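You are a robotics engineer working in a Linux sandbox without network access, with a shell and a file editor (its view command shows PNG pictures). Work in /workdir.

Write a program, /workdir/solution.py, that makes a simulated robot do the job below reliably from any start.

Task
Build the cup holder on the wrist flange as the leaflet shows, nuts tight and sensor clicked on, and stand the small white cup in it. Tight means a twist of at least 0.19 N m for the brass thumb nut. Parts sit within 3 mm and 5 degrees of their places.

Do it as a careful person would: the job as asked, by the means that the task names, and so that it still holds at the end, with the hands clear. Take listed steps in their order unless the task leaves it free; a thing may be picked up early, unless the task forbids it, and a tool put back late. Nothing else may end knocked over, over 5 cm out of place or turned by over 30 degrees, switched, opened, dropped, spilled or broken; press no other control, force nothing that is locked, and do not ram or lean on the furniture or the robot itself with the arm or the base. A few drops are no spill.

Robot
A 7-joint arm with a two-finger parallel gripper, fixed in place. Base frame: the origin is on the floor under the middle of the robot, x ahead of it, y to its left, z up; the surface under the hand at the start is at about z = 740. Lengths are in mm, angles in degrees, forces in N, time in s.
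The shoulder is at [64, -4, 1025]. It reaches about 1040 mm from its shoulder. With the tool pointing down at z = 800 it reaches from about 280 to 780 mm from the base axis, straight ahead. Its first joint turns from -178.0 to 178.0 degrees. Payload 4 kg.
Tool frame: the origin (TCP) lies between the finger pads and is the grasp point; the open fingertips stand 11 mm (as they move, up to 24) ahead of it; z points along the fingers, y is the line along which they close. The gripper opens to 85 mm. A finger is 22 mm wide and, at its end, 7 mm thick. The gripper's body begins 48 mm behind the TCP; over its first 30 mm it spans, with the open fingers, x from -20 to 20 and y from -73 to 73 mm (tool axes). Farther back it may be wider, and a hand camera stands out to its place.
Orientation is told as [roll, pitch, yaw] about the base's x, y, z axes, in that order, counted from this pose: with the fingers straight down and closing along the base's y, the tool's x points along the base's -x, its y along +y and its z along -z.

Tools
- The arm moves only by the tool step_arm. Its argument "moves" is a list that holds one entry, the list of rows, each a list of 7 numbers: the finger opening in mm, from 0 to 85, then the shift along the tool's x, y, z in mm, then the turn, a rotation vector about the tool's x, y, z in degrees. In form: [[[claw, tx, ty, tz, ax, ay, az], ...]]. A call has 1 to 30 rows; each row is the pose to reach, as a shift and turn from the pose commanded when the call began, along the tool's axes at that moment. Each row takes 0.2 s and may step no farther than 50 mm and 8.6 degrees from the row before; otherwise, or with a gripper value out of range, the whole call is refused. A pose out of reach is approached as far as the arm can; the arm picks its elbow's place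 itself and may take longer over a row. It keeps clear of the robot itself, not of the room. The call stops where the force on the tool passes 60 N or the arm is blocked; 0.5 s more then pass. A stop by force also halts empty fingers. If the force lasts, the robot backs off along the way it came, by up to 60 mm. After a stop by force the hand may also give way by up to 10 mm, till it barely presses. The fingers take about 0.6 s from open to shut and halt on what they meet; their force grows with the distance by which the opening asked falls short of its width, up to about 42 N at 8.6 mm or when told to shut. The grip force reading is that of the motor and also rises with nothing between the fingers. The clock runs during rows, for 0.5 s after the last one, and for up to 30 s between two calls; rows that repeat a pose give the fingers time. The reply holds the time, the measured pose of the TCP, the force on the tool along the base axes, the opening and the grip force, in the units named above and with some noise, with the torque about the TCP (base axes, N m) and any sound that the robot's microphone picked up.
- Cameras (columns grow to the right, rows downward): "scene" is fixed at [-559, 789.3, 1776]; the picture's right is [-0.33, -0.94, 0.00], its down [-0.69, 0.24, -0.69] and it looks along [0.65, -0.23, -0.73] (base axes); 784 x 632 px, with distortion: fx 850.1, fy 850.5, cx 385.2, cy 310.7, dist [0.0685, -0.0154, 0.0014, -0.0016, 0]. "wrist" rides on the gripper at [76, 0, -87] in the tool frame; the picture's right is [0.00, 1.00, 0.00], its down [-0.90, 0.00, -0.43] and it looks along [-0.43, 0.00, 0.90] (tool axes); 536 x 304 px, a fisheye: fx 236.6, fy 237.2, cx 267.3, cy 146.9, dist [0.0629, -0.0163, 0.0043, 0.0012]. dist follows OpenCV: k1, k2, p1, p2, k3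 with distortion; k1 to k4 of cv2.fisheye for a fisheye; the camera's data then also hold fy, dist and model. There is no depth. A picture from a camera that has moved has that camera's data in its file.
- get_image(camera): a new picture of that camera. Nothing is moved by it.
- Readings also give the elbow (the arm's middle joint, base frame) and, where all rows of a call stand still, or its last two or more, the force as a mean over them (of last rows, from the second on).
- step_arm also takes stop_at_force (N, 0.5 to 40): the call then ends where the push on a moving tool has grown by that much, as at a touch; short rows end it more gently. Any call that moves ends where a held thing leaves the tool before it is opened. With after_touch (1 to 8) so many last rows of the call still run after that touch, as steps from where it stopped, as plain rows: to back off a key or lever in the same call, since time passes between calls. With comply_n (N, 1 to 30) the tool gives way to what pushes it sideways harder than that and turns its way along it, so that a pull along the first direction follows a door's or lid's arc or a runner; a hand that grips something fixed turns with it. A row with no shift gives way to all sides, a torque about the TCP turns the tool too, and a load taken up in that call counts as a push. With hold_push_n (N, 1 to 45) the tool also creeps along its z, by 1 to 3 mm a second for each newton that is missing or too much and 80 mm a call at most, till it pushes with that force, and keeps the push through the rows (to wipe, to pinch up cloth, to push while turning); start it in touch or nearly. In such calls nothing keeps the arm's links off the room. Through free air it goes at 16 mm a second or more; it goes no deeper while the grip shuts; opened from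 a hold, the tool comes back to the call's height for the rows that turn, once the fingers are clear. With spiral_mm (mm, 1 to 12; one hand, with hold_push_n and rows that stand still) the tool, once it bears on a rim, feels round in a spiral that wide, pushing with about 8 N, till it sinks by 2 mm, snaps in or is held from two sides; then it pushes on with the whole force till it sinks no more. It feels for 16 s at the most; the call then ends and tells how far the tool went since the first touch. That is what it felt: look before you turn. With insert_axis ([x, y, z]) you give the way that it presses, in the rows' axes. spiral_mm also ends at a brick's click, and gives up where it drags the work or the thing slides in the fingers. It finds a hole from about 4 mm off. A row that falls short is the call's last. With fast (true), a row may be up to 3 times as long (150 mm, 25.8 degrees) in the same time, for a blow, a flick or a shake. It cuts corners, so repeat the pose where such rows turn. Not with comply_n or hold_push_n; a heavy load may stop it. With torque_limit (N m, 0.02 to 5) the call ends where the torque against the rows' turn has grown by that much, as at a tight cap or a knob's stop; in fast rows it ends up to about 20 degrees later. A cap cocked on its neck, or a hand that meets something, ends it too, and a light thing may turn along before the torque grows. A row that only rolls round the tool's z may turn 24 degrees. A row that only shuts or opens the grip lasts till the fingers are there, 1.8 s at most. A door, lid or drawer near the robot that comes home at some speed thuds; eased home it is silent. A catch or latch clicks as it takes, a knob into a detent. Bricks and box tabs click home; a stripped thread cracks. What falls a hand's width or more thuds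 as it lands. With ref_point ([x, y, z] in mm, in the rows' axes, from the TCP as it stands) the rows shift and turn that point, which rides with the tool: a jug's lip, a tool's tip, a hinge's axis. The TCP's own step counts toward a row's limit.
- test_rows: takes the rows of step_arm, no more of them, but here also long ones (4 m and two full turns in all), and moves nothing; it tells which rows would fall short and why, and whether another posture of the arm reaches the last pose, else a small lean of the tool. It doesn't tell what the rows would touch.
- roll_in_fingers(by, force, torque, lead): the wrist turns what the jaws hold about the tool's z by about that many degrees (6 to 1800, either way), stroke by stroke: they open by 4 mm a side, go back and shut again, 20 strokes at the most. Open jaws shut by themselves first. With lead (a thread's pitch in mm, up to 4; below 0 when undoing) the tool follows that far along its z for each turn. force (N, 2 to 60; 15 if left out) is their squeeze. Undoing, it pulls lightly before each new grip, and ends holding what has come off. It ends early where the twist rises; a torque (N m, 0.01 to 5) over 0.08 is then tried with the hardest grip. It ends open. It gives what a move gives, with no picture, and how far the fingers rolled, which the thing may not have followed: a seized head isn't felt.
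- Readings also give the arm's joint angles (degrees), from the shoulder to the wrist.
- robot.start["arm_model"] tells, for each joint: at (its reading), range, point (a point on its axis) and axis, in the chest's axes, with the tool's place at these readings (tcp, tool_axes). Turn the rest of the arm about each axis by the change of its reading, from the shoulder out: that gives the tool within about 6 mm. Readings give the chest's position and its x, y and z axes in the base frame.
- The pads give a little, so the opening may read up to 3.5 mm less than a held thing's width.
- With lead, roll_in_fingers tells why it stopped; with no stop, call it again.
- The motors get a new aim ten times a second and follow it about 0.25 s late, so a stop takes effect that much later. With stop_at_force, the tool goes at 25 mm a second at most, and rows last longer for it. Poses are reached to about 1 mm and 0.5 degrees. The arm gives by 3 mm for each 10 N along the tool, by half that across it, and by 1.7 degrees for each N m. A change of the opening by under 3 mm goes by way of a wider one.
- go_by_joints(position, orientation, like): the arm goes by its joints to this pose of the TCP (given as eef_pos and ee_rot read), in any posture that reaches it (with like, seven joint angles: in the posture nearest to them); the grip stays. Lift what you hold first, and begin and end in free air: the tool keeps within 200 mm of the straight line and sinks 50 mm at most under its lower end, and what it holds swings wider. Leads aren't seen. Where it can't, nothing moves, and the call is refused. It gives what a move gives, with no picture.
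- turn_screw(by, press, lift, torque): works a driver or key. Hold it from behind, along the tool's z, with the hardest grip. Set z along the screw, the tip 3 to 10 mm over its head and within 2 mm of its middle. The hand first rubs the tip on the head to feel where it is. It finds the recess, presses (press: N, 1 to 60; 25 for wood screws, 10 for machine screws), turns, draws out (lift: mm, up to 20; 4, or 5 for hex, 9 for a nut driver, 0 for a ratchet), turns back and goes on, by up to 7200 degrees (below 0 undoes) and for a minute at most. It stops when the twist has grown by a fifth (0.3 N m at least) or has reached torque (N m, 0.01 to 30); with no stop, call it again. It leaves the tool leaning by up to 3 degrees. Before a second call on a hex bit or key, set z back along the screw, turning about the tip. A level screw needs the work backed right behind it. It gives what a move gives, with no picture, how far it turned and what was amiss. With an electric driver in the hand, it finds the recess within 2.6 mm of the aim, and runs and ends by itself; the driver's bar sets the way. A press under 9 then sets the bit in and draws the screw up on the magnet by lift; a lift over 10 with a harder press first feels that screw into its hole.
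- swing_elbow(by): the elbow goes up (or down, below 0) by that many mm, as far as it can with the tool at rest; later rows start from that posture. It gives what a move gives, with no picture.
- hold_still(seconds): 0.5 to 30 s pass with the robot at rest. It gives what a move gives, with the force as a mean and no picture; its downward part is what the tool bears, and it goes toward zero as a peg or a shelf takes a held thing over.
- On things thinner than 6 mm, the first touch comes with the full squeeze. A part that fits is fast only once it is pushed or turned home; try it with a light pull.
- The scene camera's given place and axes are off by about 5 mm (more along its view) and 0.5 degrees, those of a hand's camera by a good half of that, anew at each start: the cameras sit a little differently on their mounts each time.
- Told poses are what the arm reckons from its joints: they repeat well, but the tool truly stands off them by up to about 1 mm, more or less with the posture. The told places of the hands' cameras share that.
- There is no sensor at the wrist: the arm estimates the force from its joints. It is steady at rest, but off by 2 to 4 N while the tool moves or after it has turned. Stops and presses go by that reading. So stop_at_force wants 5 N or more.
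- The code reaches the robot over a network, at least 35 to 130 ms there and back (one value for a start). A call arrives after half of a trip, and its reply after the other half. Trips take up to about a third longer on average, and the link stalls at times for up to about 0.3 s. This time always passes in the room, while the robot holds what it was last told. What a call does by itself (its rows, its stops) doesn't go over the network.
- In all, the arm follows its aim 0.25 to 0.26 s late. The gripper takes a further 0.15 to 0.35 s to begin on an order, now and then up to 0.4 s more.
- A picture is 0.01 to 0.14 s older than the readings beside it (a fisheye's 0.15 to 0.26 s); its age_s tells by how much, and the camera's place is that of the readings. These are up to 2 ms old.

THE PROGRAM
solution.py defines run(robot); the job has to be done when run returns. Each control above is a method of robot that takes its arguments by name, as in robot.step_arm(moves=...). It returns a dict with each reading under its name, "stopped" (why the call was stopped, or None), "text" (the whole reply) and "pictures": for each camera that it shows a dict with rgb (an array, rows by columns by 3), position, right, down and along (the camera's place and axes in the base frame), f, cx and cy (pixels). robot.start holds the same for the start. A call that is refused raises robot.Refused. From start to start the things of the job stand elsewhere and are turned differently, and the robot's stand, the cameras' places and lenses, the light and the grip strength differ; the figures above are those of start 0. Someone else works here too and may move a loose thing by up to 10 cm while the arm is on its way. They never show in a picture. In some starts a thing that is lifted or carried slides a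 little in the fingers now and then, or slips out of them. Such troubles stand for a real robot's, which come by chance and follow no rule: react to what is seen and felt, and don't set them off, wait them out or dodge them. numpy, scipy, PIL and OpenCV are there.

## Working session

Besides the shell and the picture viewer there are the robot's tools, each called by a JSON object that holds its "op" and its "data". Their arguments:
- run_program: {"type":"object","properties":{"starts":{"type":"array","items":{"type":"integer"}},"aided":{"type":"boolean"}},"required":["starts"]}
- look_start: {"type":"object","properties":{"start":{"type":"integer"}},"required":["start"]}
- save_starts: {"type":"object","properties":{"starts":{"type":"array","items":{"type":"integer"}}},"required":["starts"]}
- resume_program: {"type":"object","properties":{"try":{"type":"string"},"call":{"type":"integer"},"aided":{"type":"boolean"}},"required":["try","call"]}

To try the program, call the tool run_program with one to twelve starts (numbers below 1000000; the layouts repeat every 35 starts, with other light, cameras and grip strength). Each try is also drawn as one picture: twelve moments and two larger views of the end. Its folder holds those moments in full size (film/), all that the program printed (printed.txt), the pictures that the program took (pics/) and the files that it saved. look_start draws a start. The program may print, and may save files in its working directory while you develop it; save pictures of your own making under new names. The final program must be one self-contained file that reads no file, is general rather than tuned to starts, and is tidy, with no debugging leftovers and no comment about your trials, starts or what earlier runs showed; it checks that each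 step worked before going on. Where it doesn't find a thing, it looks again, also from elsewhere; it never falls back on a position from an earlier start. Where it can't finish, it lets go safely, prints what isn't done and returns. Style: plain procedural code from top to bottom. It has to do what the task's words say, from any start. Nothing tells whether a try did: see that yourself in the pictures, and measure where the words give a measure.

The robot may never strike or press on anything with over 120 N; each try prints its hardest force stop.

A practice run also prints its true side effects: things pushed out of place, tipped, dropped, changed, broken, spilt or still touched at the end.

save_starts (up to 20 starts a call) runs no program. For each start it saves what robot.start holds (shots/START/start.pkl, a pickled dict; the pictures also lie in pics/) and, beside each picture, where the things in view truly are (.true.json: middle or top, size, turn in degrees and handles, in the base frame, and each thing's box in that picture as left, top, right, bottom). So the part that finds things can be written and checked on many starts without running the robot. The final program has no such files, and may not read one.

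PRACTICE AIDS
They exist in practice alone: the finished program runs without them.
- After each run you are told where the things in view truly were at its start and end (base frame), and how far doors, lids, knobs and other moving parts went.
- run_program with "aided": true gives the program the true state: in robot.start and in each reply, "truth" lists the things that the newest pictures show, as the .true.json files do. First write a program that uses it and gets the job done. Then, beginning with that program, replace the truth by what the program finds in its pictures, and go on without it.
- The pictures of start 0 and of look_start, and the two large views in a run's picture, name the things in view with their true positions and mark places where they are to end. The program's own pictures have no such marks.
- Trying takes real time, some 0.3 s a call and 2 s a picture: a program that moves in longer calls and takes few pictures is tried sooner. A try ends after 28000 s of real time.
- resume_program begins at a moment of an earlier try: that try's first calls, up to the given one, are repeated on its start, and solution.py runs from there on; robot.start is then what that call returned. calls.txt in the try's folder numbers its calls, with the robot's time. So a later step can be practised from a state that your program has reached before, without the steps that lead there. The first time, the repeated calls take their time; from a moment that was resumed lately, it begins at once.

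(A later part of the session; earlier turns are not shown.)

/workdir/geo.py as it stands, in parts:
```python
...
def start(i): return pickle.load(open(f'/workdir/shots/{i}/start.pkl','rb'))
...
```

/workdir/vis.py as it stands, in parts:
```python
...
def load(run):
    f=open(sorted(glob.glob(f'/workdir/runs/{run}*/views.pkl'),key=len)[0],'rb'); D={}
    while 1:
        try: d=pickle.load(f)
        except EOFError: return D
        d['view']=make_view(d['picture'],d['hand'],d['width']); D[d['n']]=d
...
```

View /workdir/runs/026_start125/film.png

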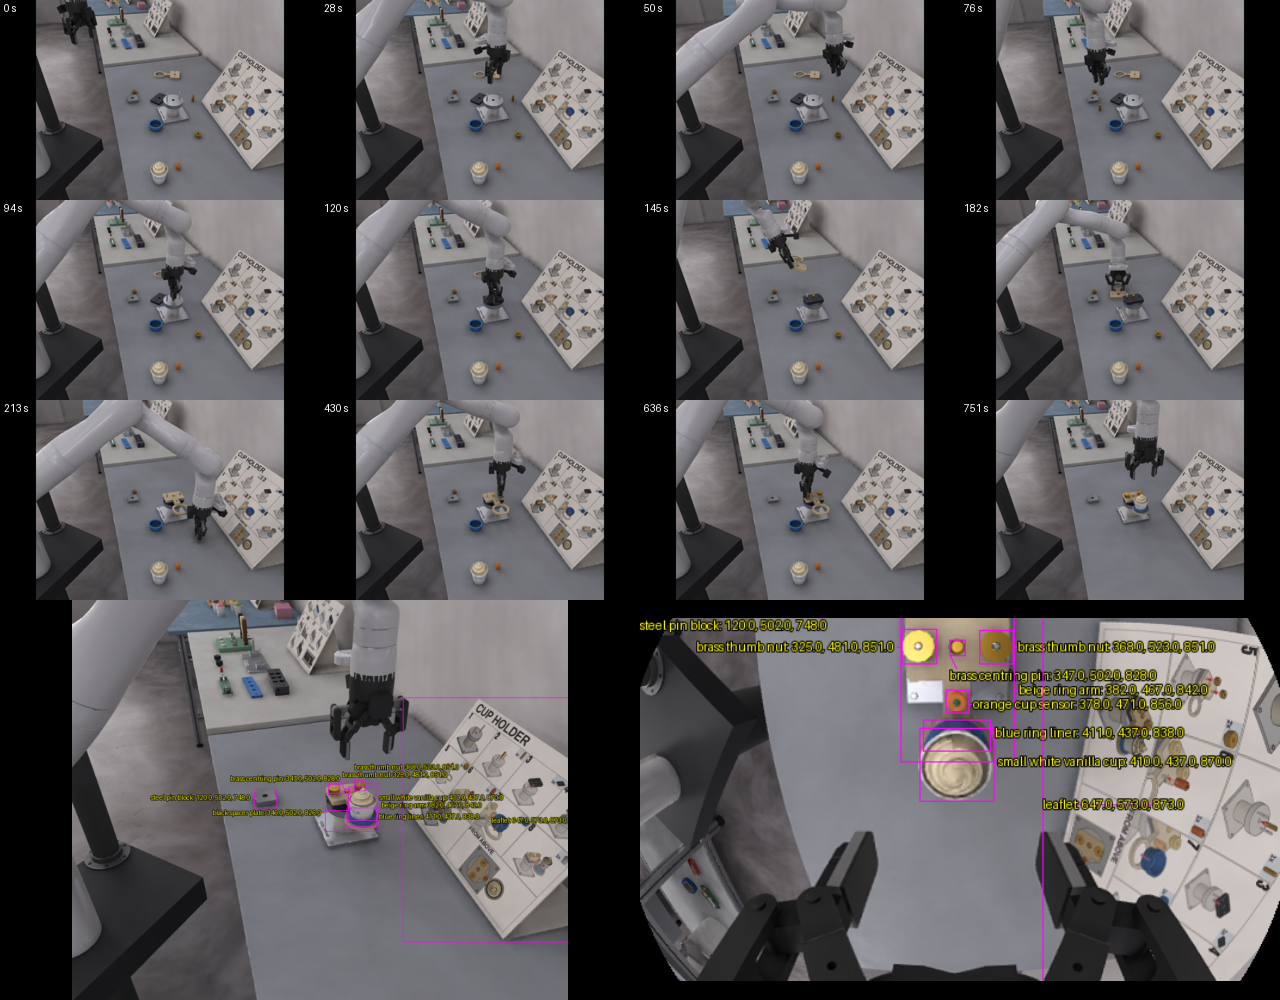

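```bash
cd /workdir && cat > rolls.py <<'E'
import sys,glob
for d in sorted(glob.glob('runs/%s_start*'%sys.argv[1])):
    L=[l.split() for l in open(d+'/calls.txt')]
    out=[]
    for a,b in zip(L,L[1:]):
        if b[3].startswith('roll'): out.append('%s:%.0fs'%(b[0],float(b[1])-float(a[1])))
    print(d[5:],' '.join(out))
E
python rolls.py 026; cat > ends.py <<'E'
import sys,glob,cv2,numpy as np
ims=[]
for d in sorted(glob.glob('runs/%s_start*'%sys.argv[1])):
    p=sorted(glob.glob(d+'/pics/*wrist.png'))[-1]; im=cv2.imread(p)[0:220,158:378]; im=cv2.resize(im,None,fx=1.6,fy=1.6,interpolation=cv2.INTER_CUBIC)
    cv2.putText(im,d.split('_')[-1],(4,16),0,.55,(0,255,255),1); ims.append(im)
while len(ims)%4: ims.append(ims[0]*0)
cv2.imwrite('v/ends.png',np.vstack([np.hstack(ims[i:i+4]) for i in range(0,len(ims),4)]))
E
python ends.py 026; ls runs/026_start125/film runs/026_start125/pics | head -30; grep -h "rolled" runs/021_start*/out.txt | cut -c1-200 | sed 's/\[.*//' | sed 's/[0-9]\+ degrees/N degrees/' | sort | uniq -c | sort -rn | head
```

```text
026_start103 215:62s 216:72s 217:50s 226:12s 247:63s 248:72s 249:49s 258:12s
026_start104 218:62s 219:72s 220:50s 229:12s 250:62s 251:72s 252:50s 261:13s
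026_start111 151:62s 152:72s 153:50s 162:12s 183:62s 184:59s 185:63s 194:13s
026_start115 168:62s 169:72s 170:50s 179:13s 200:62s 201:72s 202:50s 211:12s
026_start123 153:63s 154:72s 155:42s 165:12s 189:63s 190:72s 191:41s 201:12s
026_start125 179:62s 180:72s 181:50s 190:12s 211:62s 212:72s 213:50s 222:12s
026_start126 246:62s 247:72s 248:51s 257:12s 278:62s 279:59s 280:64s 289:12s
026_start128 168:63s 169:72s 170:50s 179:12s 200:63s 201:72s 202:50s 211:11s
026_start129 257:62s 258:59s 259:63s 268:12s 289:64s 290:72s 291:49s 300:14s
026_start130 153:63s 154:72s 155:49s 164:32s 188:63s 189:73s 190:41s 200:12s
026_start131 200:63s 201:72s 202:40s 212:72s 221:12s 274:64s 275:73s 276:40s 287:61s
026_start135 212:63s 213:72s 214:50s 223:12s 244:63s 245:73s 246:49s 255:12s
runs/026_start125/film:
00_0s.png
01_28s.png
02_50s.png
03_76s.png
04_94s.png
05_120s.png
06_145s.png
07_182s.png
08_213s.png
09_430s.png
10_636s.png
11_751s.png

runs/026_start125/pics:
000_scene.json
000_scene.png
000_wrist.json
000_wrist.png
003_wrist.json
003_wrist.png
008_wrist.json
008_wrist.png
012_wrist.json
012_wrist.png
019_wrist.json
019_wrist.png
024_wrist.json
024_wrist.png
028_wrist.json
     84 # rolled None 
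     45 # rolled the twist at the wrist rose to the torque asked for 
      5 # rolled it turns too hard, or the strokes slip, at about 0.28 N m 
      4 # rolled it turns too hard, or the strokes slip, at about 0.29 N m 
      2 #     install>tighten>roll_on 721.1 
      1 # rolled it turns too hard, or the strokes slip, at about 0.27 N m 
      1 #     install>tighten>roll_on 983.9 
      1 #     install>tighten>roll_on 948.4 
      1 #     install>tighten>roll_on 943.1 
      1 #     install>tighten>roll_on 916.0 
```

View /workdir/v/ends.png

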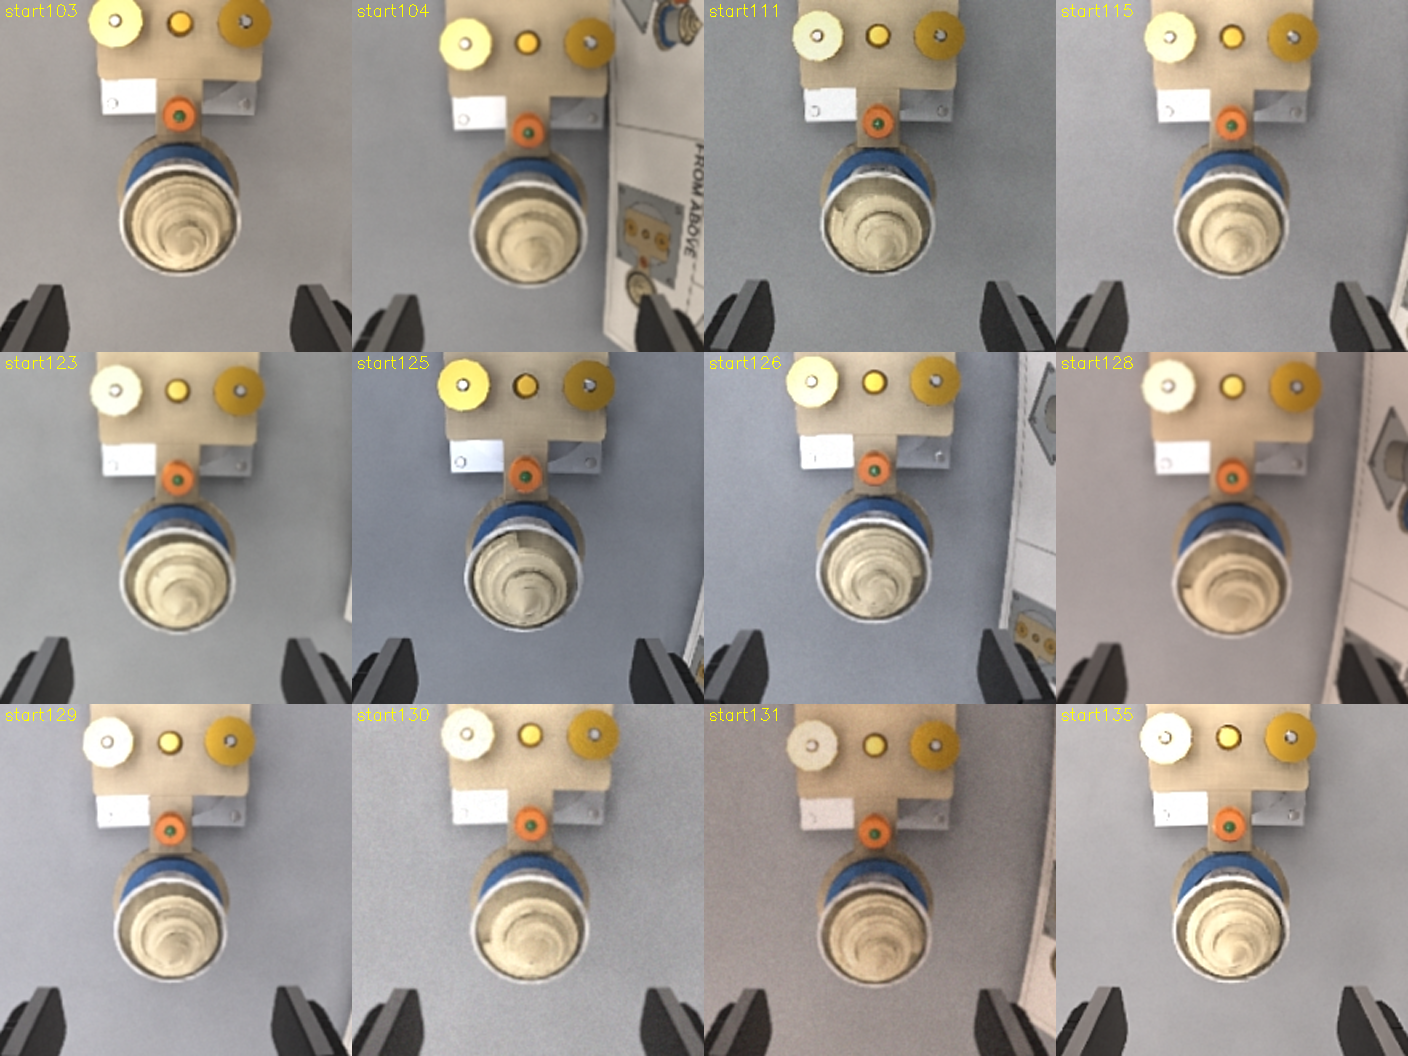

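```bash
cd /workdir && grep -l "near the robot" runs/*/out.txt runs/*/printed.txt 2>/dev/null | head -20; grep -h "near the robot" runs/*/out.txt | cut -c1-420 | head -12; cat body.py | head -40; cat > solution.py <<'E'
def run(robot):
    print(robot.start['text'])
    print(robot.hold_still(seconds=1)['text'])
    robot.get_image(camera='scene')
    robot.get_image(camera='wrist')
E
```

```text
runs/020_start11/out.txt
runs/020_start11/printed.txt
runs/026_start125/printed.txt
#     views_round>travel>follow 1429.7 [82.5, 416.7, 916.8] [0.1, -0.1, -172.8] F [1.7, 0.8, 0.6] Tz -0.11 w 34.8 0.0 j [14, -7, 54, -73] ['stops so far: 1', "stopped in row 13: the arm was blocked (arm near the robot's body); the commanded pose is now the measured one"] stopped in row 13: the arm was blocked (arm near the robot's body); the commanded pose is now the measured one 
# TROUBLE the arm did not get through (stopped in row 13: the arm was blocked (arm near the robot's body); the commanded pose is now the measured one)
def run(robot):
    init(robot); s=robot.start['pictures']['scene']
    for k,(P,ax) in enumerate((([150,520,1010],'y'),([150,520,1010],'x'))):
        v=np.array(P,float)-s['position']; v/=np.linalg.norm(v)
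        z=np.array([0,0,-1.]); z=z-v*(z@v); z/=np.linalg.norm(z)
        side=np.cross(v,z); z=z*.5+side*.866*np.sign(side[1]); z/=np.linalg.norm(z)
        for sg in (1,-1):
            if ax=='y': y=sg*v; x=np.cross(y,z)
            else: x=sg*v; y=np.cross(z,x)
            e=Rot.from_matrix(np.c_[x,y,z]@R0).as_euler('xyz',degrees=True)
            try: S['r']=robot.go_by_joints(position=list(map(float,np.array(P)+70*z)),orientation=e.tolist())
            except robot.Refused as r: print(r); continue
            for g in (85,30):
                S['g']=g; S['r']=robot.step_arm(moves=[[[g,0,0,0,0,0,0]]]); pic(ax,'scene')
            if ax=='y': break
    S['r']=robot.swing_elbow(by=100); print(S['r']['text'][-400:])
```

{"op": "resume_program", "data": {"try": "026_start125", "call": 13}}

```text
start 125: the program ran to its end; ended at 14 s after 3 calls; force stops 0; side effects: none; picture: runs/027_start125/film.png
truly, at the start (base frame, mm): brass centring pin middle [393.0, 643.0, 760.0], turned -180.0 degrees; black spacer plate middle [237.0, 573.0, 746.0], turned 174.0 degrees; beige ring arm middle [155.0, 819.0, 750.0], turned -156.0 degrees; blue ring liner middle [324.0, 380.0, 752.0], turned -160.0 degrees; small white vanilla cup middle [458.0, 166.0, 781.0], turned 37.0 degrees; brass thumb nut middle [91.0, 563.0, 747.0], turned -92.0 degrees; brass thumb nut middle [503.0, 418.0, 747.0], turned 75.0 degrees; orange cup sensor middle [496.0, 235.0, 751.0], turned 74.0 degrees; steel pin block middle [120.0, 502.0, 748.0], turned -45.0 degrees
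truly, at the end (base frame, mm): brass centring pin middle [393.0, 643.0, 760.0], turned -180.0 degrees; black spacer plate middle [237.0, 573.0, 746.0], turned 174.0 degrees; beige ring arm middle [155.0, 819.0, 750.0], turned -156.0 degrees; blue ring liner middle [324.0, 380.0, 752.0], turned -160.0 degrees; small white vanilla cup middle [458.0, 166.0, 781.0], turned 37.0 degrees; brass thumb nut middle [91.0, 563.0, 747.0], turned -92.0 degrees; brass thumb nut middle [503.0, 418.0, 747.0], turned 75.0 degrees; orange cup sensor middle [496.0, 235.0, 751.0], turned 74.0 degrees; steel pin block middle [120.0, 502.0, 748.0], turned -45.0 degrees
time_s: 12.0
eef_pos: [-95.0, 531.0, 1060.2]
ee_rot: [0.0, 0.0, 10.1]
wrist_force: [-1.8, -0.2, -1.8]
wrist_torque: [0.1, -0.4, 0.07]
width: 85.1
gripper_force: 0.0
joint angles: [99.1, 35.5, -15.1, 55.3, 8.7, 90.1, 78.6]
elbow: [27.3, 241.0, 1368.1]
joints allow a turn about the tool's z of: [20.0, -110.0]
chest position: [-0.3, -0.1, 1024.8]
chest axes: [[1.0, 0.0001, 0.0001], [-0.0001, 1.0, 0.0], [-0.0001, 0.0, 1.0]]
stops so far: 1
stopped in row 6: the arm was blocked (arm near the robot's body); the commanded pose is now the measured one
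time_s: 13.5
eef_pos: [-91.6, 531.7, 1060.6]
ee_rot: [0.0, 0.0, 9.8]
wrist_force: [-1.2, -1.2, 0.9]
mean force: [-1.05, -1.07, 0.52]
wrist_torque: [0.15, -0.12, 0.01]
width: 85.1
gripper_force: 0.0
joint angles: [98.8, 35.5, -15.0, 55.3, 8.6, 90.1, 78.7]
elbow: [28.0, 241.0, 1368.0]
chest position: [-0.2, -0.1, 1024.8]
chest axes: [[1.0, 0.0, 0.0], [0.0, 1.0, 0.0], [0.0, 0.0, 1.0]]
stops so far: 1
```

```bash
cd /workdir && cp final_026.py solution.py && ls runs | tail -2
```

```text
026_start135
027_start125
```

View /workdir/runs/027_start125/film.png

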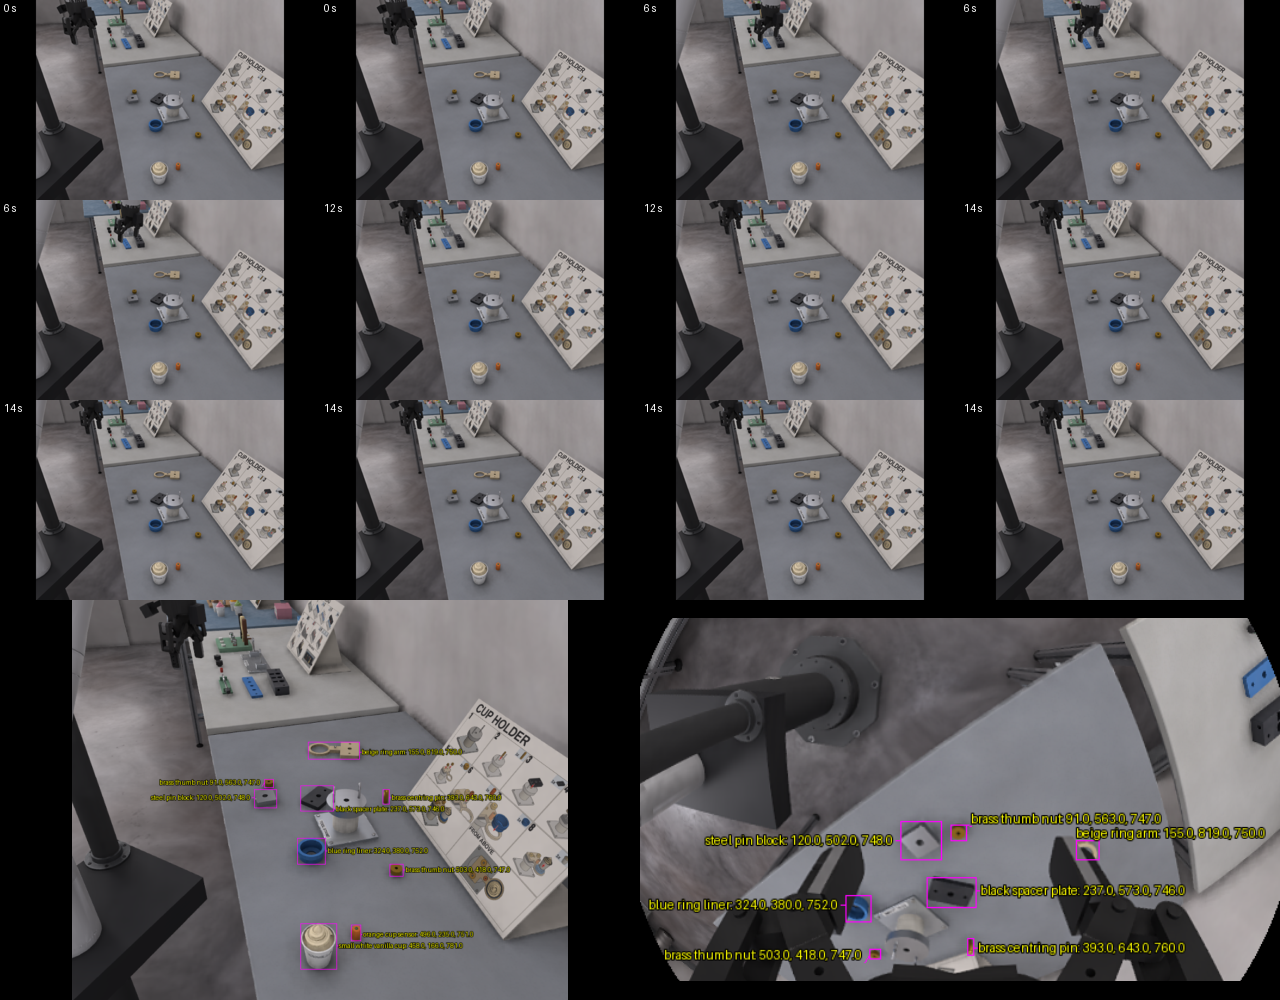

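```bash
cd /workdir && cat runs/026_start125/pics/000_scene.json; echo; grep -n -B8 -A3 "near the robot" runs/020_start11/out.txt | cut -c1-260 | head -30; python - <<'E'
import pickle,glob,numpy as np
out=[]
for f in sorted(glob.glob('shots/*/start.pkl')):
    s=pickle.load(open(f,'rb')); c=s['pictures']['scene']; p=np.array(c['position']);a=np.array(c['along'])
    q=p+a*(740-p[2])/a[2]; out.append((int(f.split('/')[1]),round(np.degrees(np.arctan2(q[1],q[0]))),round(np.hypot(*q[:2]))))
print(sorted(out))
E
```

```text
{"position": [669.0, -234.5, 1388.5], "right": [0.8794, 0.4761, 0.0], "down": [0.2726, -0.5034, -0.8199], "along": [-0.3904, 0.721, -0.5725], "f": 688.1, "cx": 385.2, "cy": 310.7, "fy": 688.4, "dist": [0.0685, -0.0154, 0.0014, -0.0016, 0], "model": "radial", "age_s": 0.045}
1596-#     views_round>travel>follow 1421.0 [23.1, 413.6, 916.8] [-0.1, -0.1, 1.7] F [1.5, 5.2, 3.1] Tz -0.1 w 34.8 0.0 j [-22, 11, 54, 76]   
1597-#     examine>views_round>look 1422.1 [23.2, 413.6, 917.1] [-0.1, -0.1, 1.6] F [0.9, 5.0, 2.7] Tz -0.09 w 34.8 0.2 j [-22, 11, 54, 76]   
1598-# picture 235 wall 1975
1599-#       truth nut[78, 423, 747]/161/0 block[50, 502, 748]/-45/0
1600-#     views_round>travel>follow 1425.4 [52.9, 444.6, 917.1] [0.1, 0.3, -88.3] F [2.0, 0.9, 1.9] Tz -0.05 w 34.8 0.0 j [0, 0, 55, 1]   
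1601-#     examine>views_round>look 1426.5 [53.0, 444.5, 917.0] [0.1, 0.3, -88.2] F [2.6, 1.8, -0.1] Tz -0.04 w 34.8 0.0 j [0, 0, 55, 1]   
1602-# picture 236 wall 1980
1603-#       truth liner[179, 471, 752]/147/0 nut[78, 423, 747]/161/0 block[50, 502, 748]/-45/0
1604:#     views_round>travel>follow 1429.7 [82.5, 416.7, 916.8] [0.1, -0.1, -172.8] F [1.7, 0.8, 0.6] Tz -0.11 w 34.8 0.0 j [14, -7, 54, -73] ['stops so far: 1', "stopped in row 13: the arm was blocked (arm near the robot's body); the commanded pose is now th
1605:# TROUBLE the arm did not get through (stopped in row 13: the arm was blocked (arm near the robot's body); the commanded pose is now the measured one)
1606-#     views_round>travel>follow 1435.0 [248.3, 513.2, 917.0] [0.0, 0.0, -22.5] F [-0.2, 6.4, 2.1] Tz -0.18 w 34.8 0.1 j [-22, 15, 67, 77] ['stops so far: 1']  
1607-#     views_round>travel>follow 1435.8 [248.1, 513.2, 916.7] [0.0, 0.0, -22.7] F [-0.5, 4.6, 2.0] Tz -0.18 w 34.8 0.1 j [-22, 15, 67, 76] ['stops so far: 1']  
1608-#     examine>views_round>look 1436.9 [248.1, 513.2, 916.8] [0.0, 0.0, -22.7] F [-1.2, 5.0, 1.6] Tz -0.19 w 34.8 0.0 j [-22, 15, 67, 76] ['stops so far: 1']  
[(0, 52, 594), (1, 55, 598), (2, 40, 499), (3, 63, 464), (4, 48, 627), (5, 63, 611), (6, 54, 569), (7, 46, 622), (8, 29, 603), (9, 67, 591), (10, 59, 647), (11, 77, 570), (12, 66, 554), (13, 64, 613), (14, 71, 651), (15, 50, 567), (16, 56, 538), (17, 59, 625), (18, 56, 560), (19, 31, 611), (20, 47, 587), (21, 61, 591), (22, 64, 585), (23, 62, 625), (24, 58, 554), (25, 64, 536), (26, 56, 588), (27, 70, 654), (28, 51, 660), (29, 44, 420), (30, 35, 638), (31, 28, 723), (32, 63, 599), (33, 64, 529), (34, 67, 771)]
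```

```bash
cd /workdir && cat > strip.py <<'E'
import sys,glob,cv2,numpy as np
d=glob.glob('runs/'+sys.argv[1])[0]; lo,hi=int(sys.argv[2]),int(sys.argv[3]); ims=[]
for p in sorted(glob.glob(d+'/pics/*wrist.png')):
    n=int(p.split('/')[-1][:3])
    if lo<=n<=hi:
        im=cv2.imread(p)[20:290,118:418]; im=cv2.resize(im,None,fx=1.1,fy=1.1,interpolation=cv2.INTER_CUBIC); cv2.putText(im,str(n),(4,16),0,.55,(0,255,255),1); ims.append(im)
while len(ims)%5: ims.append(ims[0]*0)
cv2.imwrite('v/strip.png',np.vstack([np.hstack(ims[i:i+5]) for i in range(0,len(ims),5)]))
E
python strip.py 026_start130 270 408; awk '$1>=270' runs/026_start130/calls.txt | awk '{printf "%s:%s:%s ", $1,$2,substr($4,1,4)}'
```

```text
270:740.2:step 271:743.3:step 272:744.0:step 273:745.4:step 274:747.1:step 275:747.2:test 276:748.1:step 277:749.2:hold 278:749.2:get_ 279:749.4:test 280:752.5:step 281:753.6:hold 282:753.6:get_ 283:753.7:test 284:756.9:step 285:757.9:hold 286:758.0:get_ 287:758.0:test 288:761.1:step 289:762.2:hold 290:762.2:get_ 291:772.0:test 292:775.8:step 293:776.8:hold 294:776.9:get_ 295:777.0:test 296:778.4:step 297:779.5:hold 298:779.5:get_ 299:780.7:step 300:780.8:test 301:784.7:step 302:785.8:hold 303:785.8:get_ 304:785.9:test 305:789.1:step 306:790.1:hold 307:790.2:get_ 308:790.2:test 309:793.4:step 310:794.5:hold 311:794.5:get_ 312:798.0:test 313:801.8:step 314:802.8:hold 315:802.9:get_ 316:803.0:test 317:804.4:step 318:805.4:hold 319:805.5:get_ 320:806.7:step 321:806.8:test 322:810.7:step 323:811.8:hold 324:811.9:get_ 325:811.9:test 326:815.1:step 327:816.1:hold 328:816.2:get_ 329:816.2:test 330:819.4:step 331:820.5:hold 332:820.5:get_ 333:823.4:test 334:827.2:step 335:828.2:hold 336:828.3:get_ 337:828.4:test 338:829.9:step 339:831.0:hold 340:831.0:get_ 341:832.4:step 342:832.5:test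 343:836.6:step 344:837.7:hold 345:837.8:get_ 346:837.8:test 347:841.0:step 348:842.0:hold 349:842.1:get_ 350:842.1:test 351:845.3:step 352:846.4:hold 353:846.5:get_ 354:849.5:test 355:853.2:step 356:854.3:hold 357:854.4:get_ 358:854.5:test 359:855.9:step 360:856.9:hold 361:857.0:get_ 362:860.7:step 363:862.0:step 364:864.4:step 365:865.9:test 366:870.4:step 367:871.8:step 368:873.3:step 369:876.2:step 370:877.0:step 371:878.3:step 372:879.9:step 373:881.7:swin 374:881.7:test 375:883.9:step 376:885.0:hold 377:885.0:get_ 378:885.1:test 379:888.2:step 380:889.3:hold 381:889.4:get_ 382:889.4:test 383:892.6:step 384:893.6:hold 385:893.7:get_ 386:898.2:swin 387:898.2:test 388:901.4:step 389:902.5:hold 390:902.5:get_ 391:902.7:test 392:904.0:step 393:905.1:hold 394:905.1:get_ 395:908.8:step 396:910.1:step 397:912.5:step 398:912.5:test 399:916.3:step 400:917.3:step 401:918.3:hold 402:918.4:get_ 403:922.4:step 404:923.8:step 405:925.1:step 406:926.1:hold 407:926.2:get_ 408:927.1:step 
```

View /workdir/v/strip.png

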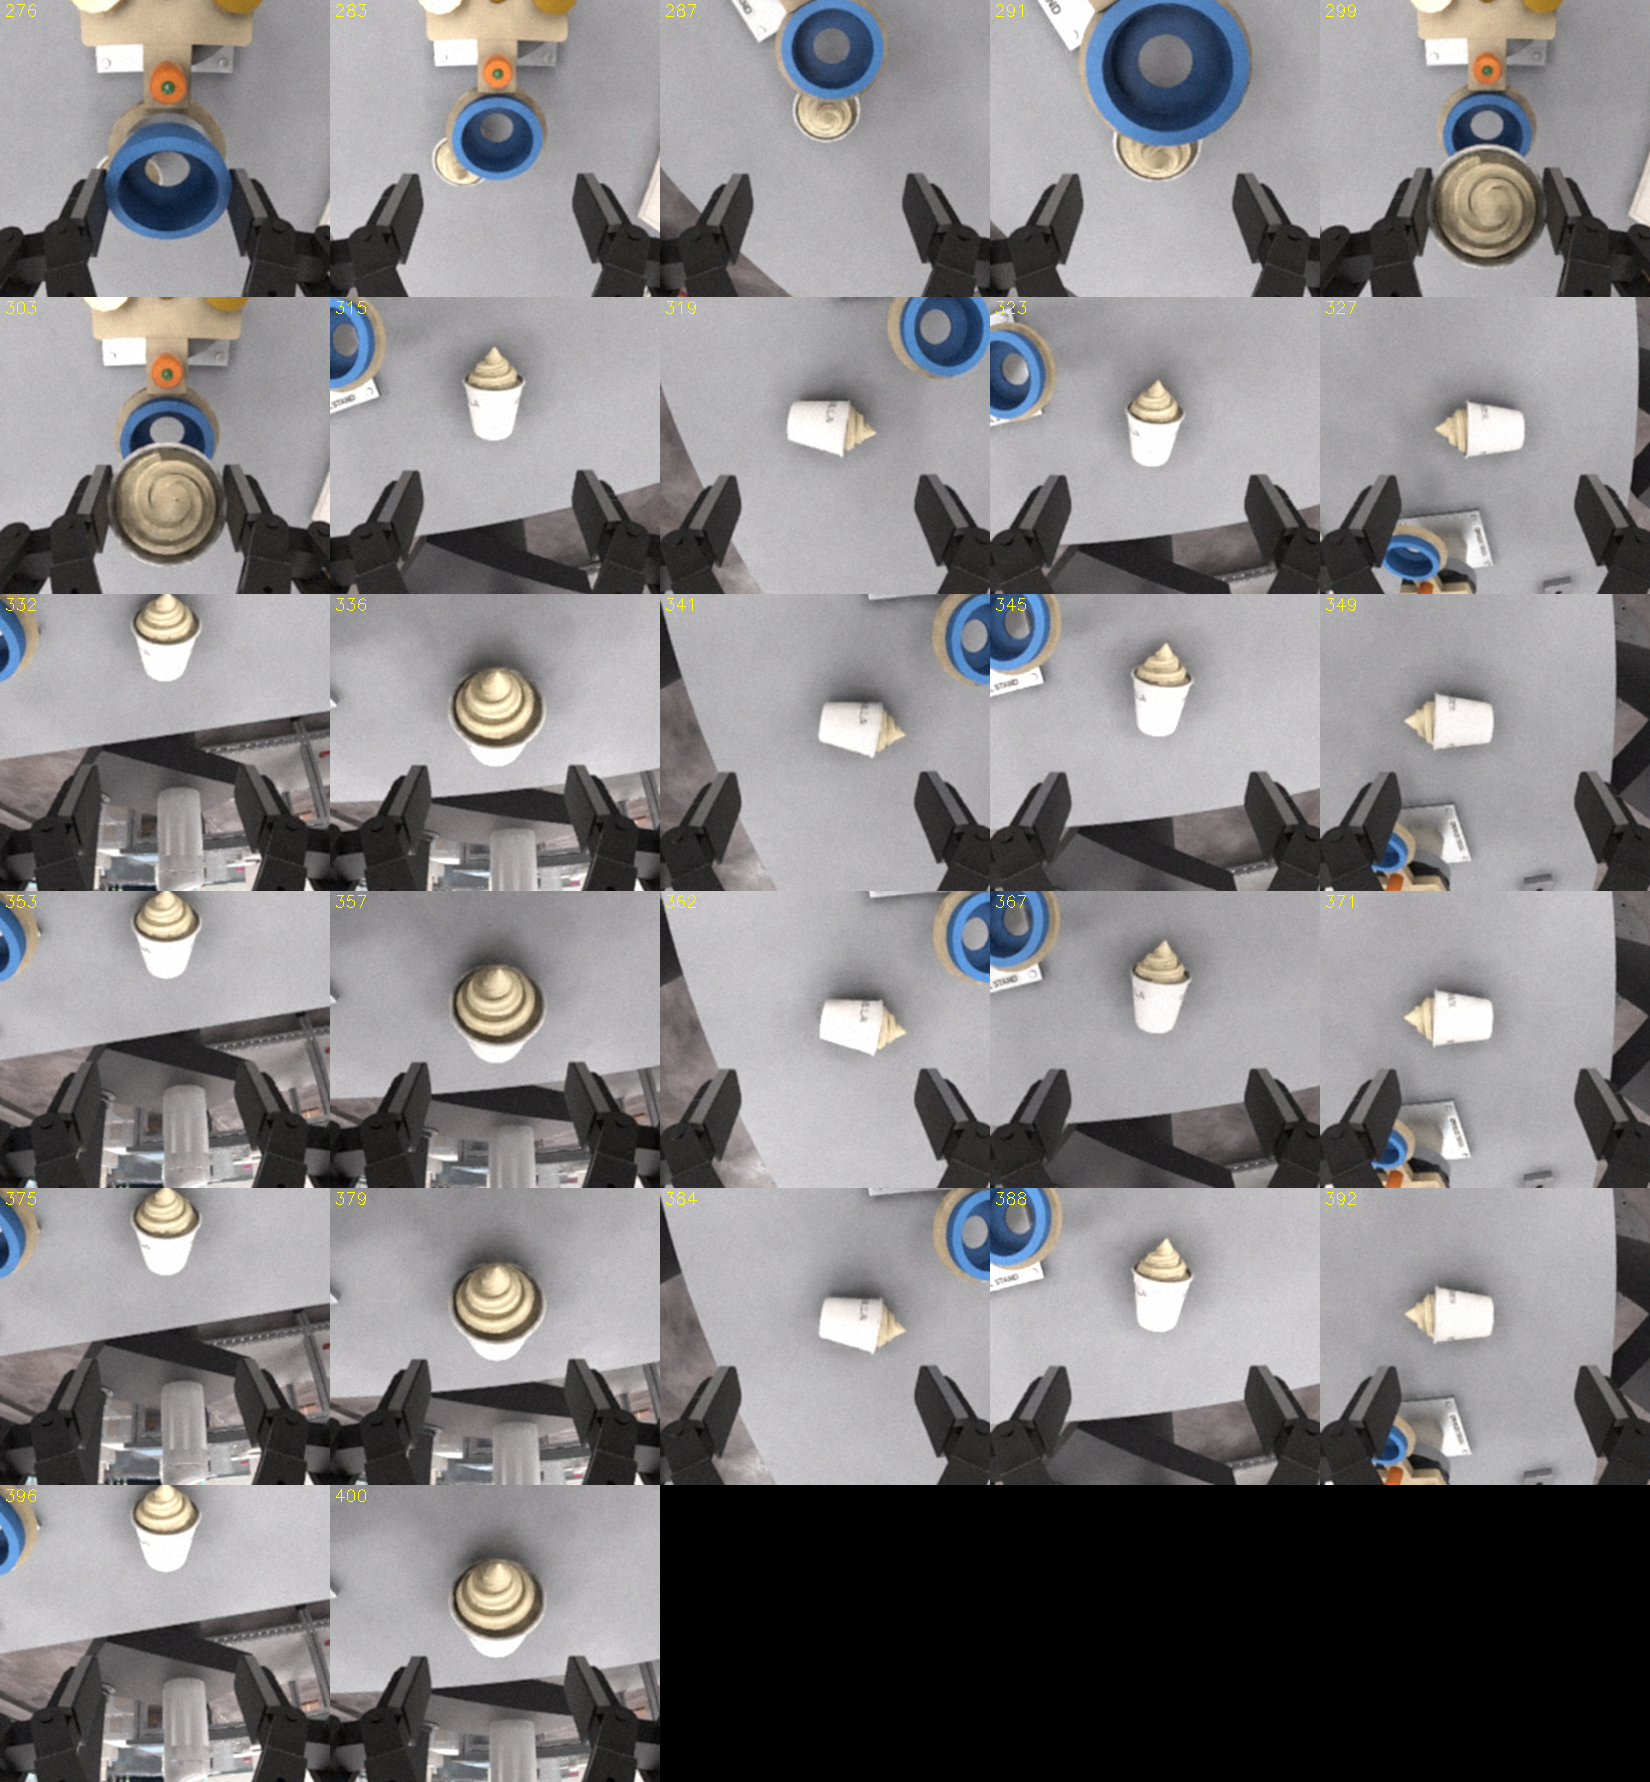

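```bash
cd /workdir && cat > pairs.py <<'E'
import sys,glob,json
d=glob.glob('runs/'+sys.argv[1])[0]
calls=[l.split() for l in open(d+'/calls.txt')]
gi=[c for c in calls if c[3]=='get_image']; ps=sorted(glob.glob(d+'/pics/*wrist.png'))[1:]
print(len(gi),len(ps))
for c,p in zip(gi,ps):
    if int(sys.argv[2])<=int(p.split('/')[-1][:3])<=int(sys.argv[3]): print('call',c[0],c[1],p.split('/')[-1],json.load(open(p[:-3]+'json'))['position'])
E
python pairs.py 026_start130 283 320; awk '$1>=225 && $1<=262' runs/026_start130/calls.txt | awk '{printf "%s:%s:%s ", $1,$2,substr($4,1,4)}'; grep -h -E "short|in hand" runs/021_start*/out.txt | tail -5; for f in runs/021_start*/out.txt; do awk '/held .*cup/{c=1} c&&/(short|in hand|insert>feel|let_go|install>grip)/{print substr($0,1,190)}' $f | tail -4; done | head -50
```

```text
77 77
call 247 711.3 283_wrist.png [356.4, 420.3, 1002.4]
call 251 714.3 287_wrist.png [404.2, 382.6, 1002.9]
call 255 717.0 291_wrist.png [403.7, 384.0, 942.9]
call 263 728.4 299_wrist.png [358.4, 419.8, 1006.7]
call 266 731.7 303_wrist.png [357.9, 420.7, 994.2]
call 278 749.2 315_wrist.png [474.4, 277.0, 1003.1]
call 282 753.6 319_wrist.png [348.6, 326.3, 1003.4]
225:678.9:test 226:682.2:step 227:683.3:hold 228:683.4:get_ 229:683.5:test 230:685.1:step 231:686.1:hold 232:686.2:get_ 233:688.1:step 234:690.0:step 235:692.3:step 236:692.4:test 237:695.6:step 238:696.5:step 239:697.6:hold 240:697.6:get_ 241:702.4:step 242:706.1:step 243:707.7:step 244:709.1:step 245:710.2:step 246:711.2:hold 247:711.3:get_ 248:711.6:test 249:713.2:step 250:714.2:hold 251:714.3:get_ 252:714.5:test 253:715.9:step 254:716.9:hold 255:717.0:get_ 256:720.7:step 257:722.0:step 258:724.5:step 259:724.6:test 260:726.2:step 261:727.2:step 262:728.3:hold # short 0.6
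# in hand [-0.63  0.2  -2.29  0.   -0.   -0.  ] 0.77
# short 2.5
# in hand [-0.73  0.03 -1.71  0.    0.    0.  ] 0.71
# short -3.7
# in hand [-0.23 -0.12  0.33 -0.   -0.   -0.  ] 0.69
#     insert>feel>follow 796.1 [483.4, 366.6, 887.4] [-0.2, -0.1, -45.1] F [-0.3, -1.2, 3.5] Tz 0.01 w 54.4 8.0 j [-29, 22, 66, 78]   HELD cup [ -1.3  -0.6 -18.4] tilt 0
# short -0.5
#     run>install>grip 797.5 [483.2, 366.5, 885.6] [-0.2, -0.1, -45.1] F [-0.1, -0.2, 0.9] Tz -0.09 w 74.0 0.2 j [-29, 22, 66, 78]   
# in hand [-0.02  0.01  0.79 -0.   -0.   -0.  ] 0.73
#     insert>feel>follow 2555.9 [729.8, 119.3, 887.6] [0.0, -0.1, -45.2] F [1.8, 1.3, 2.7] Tz 0.17 w 55.0 7.0 j [-24, 21, 85, 118]   HELD cup [  0.3  -0.1 -18.6] tilt 0
# short 0.1
#     run>install>grip 2557.2 [729.5, 119.3, 885.6] [0.0, -0.1, -45.2] F [1.2, 1.3, -0.7] Tz -0.04 w 74.9 0.0 j [-24, 21, 85, 118]   
# in hand [-0.73  0.15  0.69  0.    0.    0.  ] 0.62
#     insert>feel>follow 904.9 [446.3, 473.0, 888.0] [-0.1, -0.1, -45.2] F [-1.1, -2.0, 4.2] Tz -0.13 w 54.8 6.8 j [-28, 23, 73, 71]   HELD cup [ -0.2  -0.2 -19. ] tilt 0
# short 0.5
#     run>install>grip 906.6 [446.3, 472.9, 888.0] [-0.1, -0.1, -45.2] F [-0.6, -1.2, 0.9] Tz -0.09 w 74.3 0.1 j [-28, 23, 73, 71]   
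# in hand [ 0.66  0.12 -0.19  0.    0.    0.  ] 0.72
#     insert>feel>follow 900.8 [446.2, 472.7, 888.6] [0.2, 0.0, -45.0] F [-1.1, -0.8, 3.7] Tz 0.08 w 54.8 10.2 j [-26, 21, 72, 72]   HELD cup [  1.1   0.  -19.6] tilt 0
# short 0.0
#     run>install>grip 902.8 [446.2, 472.6, 888.6] [0.1, 0.0, -44.9] F [-0.3, -0.4, -0.8] Tz 0.12 w 74.0 0.0 j [-26, 21, 72, 72]   
# in hand [ 1.8  -0.04 -4.2  -0.   -0.    0.  ] 0.68
#     insert>feel>follow 720.7 [411.2, 366.0, 888.8] [0.3, 0.2, -45.1] F [-0.2, 1.0, -0.3] Tz 0.02 w 54.7 7.7 j [-18, 12, 58, 79] ["stopped in row 15: the force on the tool changed by as muc
# short -4.3
#     run>install>grip 722.1 [411.2, 366.0, 888.8] [0.3, 0.2, -45.1] F [-0.4, 1.1, -0.7] Tz 0.01 w 74.2 0.2 j [-18, 12, 58, 79]   
# in hand [ 0.49  0.17  0.48  0.   -0.    0.  ] 0.65
#     insert>feel>follow 831.9 [446.5, 473.5, 887.9] [-0.1, -0.3, -45.0] F [0.9, -1.8, 1.7] Tz -0.07 w 55.1 7.4 j [-28, 23, 73, 70] ["stopped in row 15: the force on the tool changed by as m
# short -0.6
#     run>install>grip 833.3 [446.4, 473.5, 887.9] [-0.1, -0.3, -45.0] F [1.0, -1.9, 1.7] Tz 0.03 w 74.5 0.1 j [-28, 23, 73, 70]   
# in hand [ 0.4   0.36  0.74  0.   -0.   -0.  ] 0.67
#     insert>feel>follow 879.6 [306.4, 472.7, 887.6] [-0.1, -0.2, -44.9] F [-1.0, 1.1, 3.2] Tz -0.07 w 54.4 11.3 j [-27, 20, 62, 57]   HELD cup [ -0.6  -0.  -18.6] tilt 0
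# short 0.0
#     run>install>grip 881.4 [306.4, 472.6, 887.5] [-0.1, -0.2, -45.0] F [-0.6, 1.8, 0.3] Tz -0.11 w 74.8 0.1 j [-27, 20, 62, 57]   
#     insert>feel>follow 3011.4 [480.5, 367.3, 873.2] [0.3, 0.2, -44.6] F [0.1, -0.8, -0.6] Tz -0.04 w 58.8 19.5 j [-31, 24, 64, 77] ["stopped in row 9: the force on the tool changed by as m
# short 8.7
# in hand [ 0.6   0.27 -4.87  0.    0.   -0.  ] 0.51
#     put_down>let_go>grip 3026.3 [531.8, 252.9, 779.4] [0.0, 0.3, -151.4] F [-0.7, 1.5, -1.9] Tz -0.12 w 74.0 0.0 j [-5, 5, 45, -4]   
```

```bash
cd /workdir && awk '$1>=262 && $1<=276' runs/026_start130/calls.txt | awk '{printf "%s:%s:%s ", $1,$2,substr($4,1,4)}'; cat > solution.py <<'E'
def run(robot):
    print(robot.start['text'])
    r = robot.get_image(camera='wrist')
    print([t for t in r.get('truth') or [] if 'vanilla' in t['name'] or 'liner' in t['name']])
    robot.get_image(camera='scene')
E
```

```text
262:728.3:hold 263:728.4:get_ 264:730.6:step 265:731.6:hold 266:731.7:get_ 267:734.9:step 268:735.0:test 269:738.7:step 270:740.2:step 271:743.3:step 272:744.0:step 273:745.4:step 274:747.1:step 275:747.2:test 276:748.1:step 
```

{"op": "resume_program", "data": {"try": "026_start130", "call": 264, "aided": true}}

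```text
start 130: the program ran to its end; ended at 731 s after 2 calls; force stops 0; side effects: holder cup is still touched; picture: runs/028_start130/film.png
truly, at the start (base frame, mm): brass centring pin middle [211.0, 314.0, 760.0], turned 144.0 degrees; black spacer plate middle [131.0, 718.0, 746.0], turned -54.0 degrees; beige ring arm middle [315.0, 595.0, 750.0], turned 70.0 degrees; blue ring liner middle [333.0, 220.0, 752.0], turned -90.0 degrees; small white vanilla cup middle [424.0, 311.0, 781.0], turned 118.0 degrees; brass thumb nut middle [-1.0, 582.0, 747.0], turned -73.0 degrees; brass thumb nut middle [555.0, 414.0, 747.0], turned 6.0 degrees; orange cup sensor middle [566.0, 201.0, 751.0], turned -84.0 degrees
truly, at the end (base frame, mm): brass centring pin middle [347.0, 432.0, 828.0], turned 129.0 degrees; black spacer plate middle [347.0, 432.0, 826.0], turned -45.0 degrees; beige ring arm middle [382.0, 396.0, 842.0], turned -45.0 degrees; blue ring liner middle [413.0, 366.0, 838.0], turned 0.0 degrees; small white vanilla cup middle [419.0, 358.0, 893.0], turned 150.0 degrees; brass thumb nut middle [325.0, 410.0, 851.0], turned -141.0 degrees; brass thumb nut middle [368.0, 453.0, 851.0], turned -1.0 degrees; orange cup sensor middle [378.0, 400.0, 856.0], turned 35.0 degrees; leaflet middle [605.0, 610.0, 873.0], turned -46.0 degrees; steel pin block middle [120.0, 431.0, 748.0], turned -45.0 degrees
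time_s: 730.6
eef_pos: [411.9, 366.5, 907.6]
ee_rot: [-0.2, 0.2, -45.0]
wrist_force: [-1.5, -0.5, 0.7]
wrist_torque: [0.04, -0.26, 0.16]
width: 54.8
gripper_force: 6.4
joint angles: [31.7, 36.6, -23.8, 84.9, 15.5, 62.0, 76.4]
elbow: [275.0, 126.1, 1364.2]
joints allow a turn about the tool's z of: [310.0, -130.0]
chest position: [-0.1, 0.1, 1024.8]
chest axes: [[1.0, 0.0, 0.0], [0.0, 1.0, 0.0], [0.0, 0.0, 1.0]]
stopped in row 8: the force on the tool changed by as much as was asked; the commanded pose now lies on the row's line, as far along as the tool got
[{'name': 'blue ring liner', 'centre': [413.0, 366.0, 838.0], 'size': [60.0, 60.0, 24.0], 'yaw': 0.0, 'tilt': 0, 'foot_top_z': [826.0, 850.0]}, {'name': 'small white vanilla cup', 'centre': [419.0, 358.0, 893.0], 'size': [57.0, 57.0, 81.0], 'yaw': 150.0, 'tilt': 42, 'foot_top_z': [839.0, 946.0]}]
```

```bash
cd /workdir && cp final_026.py solution.py
```

```text
(no output)
```

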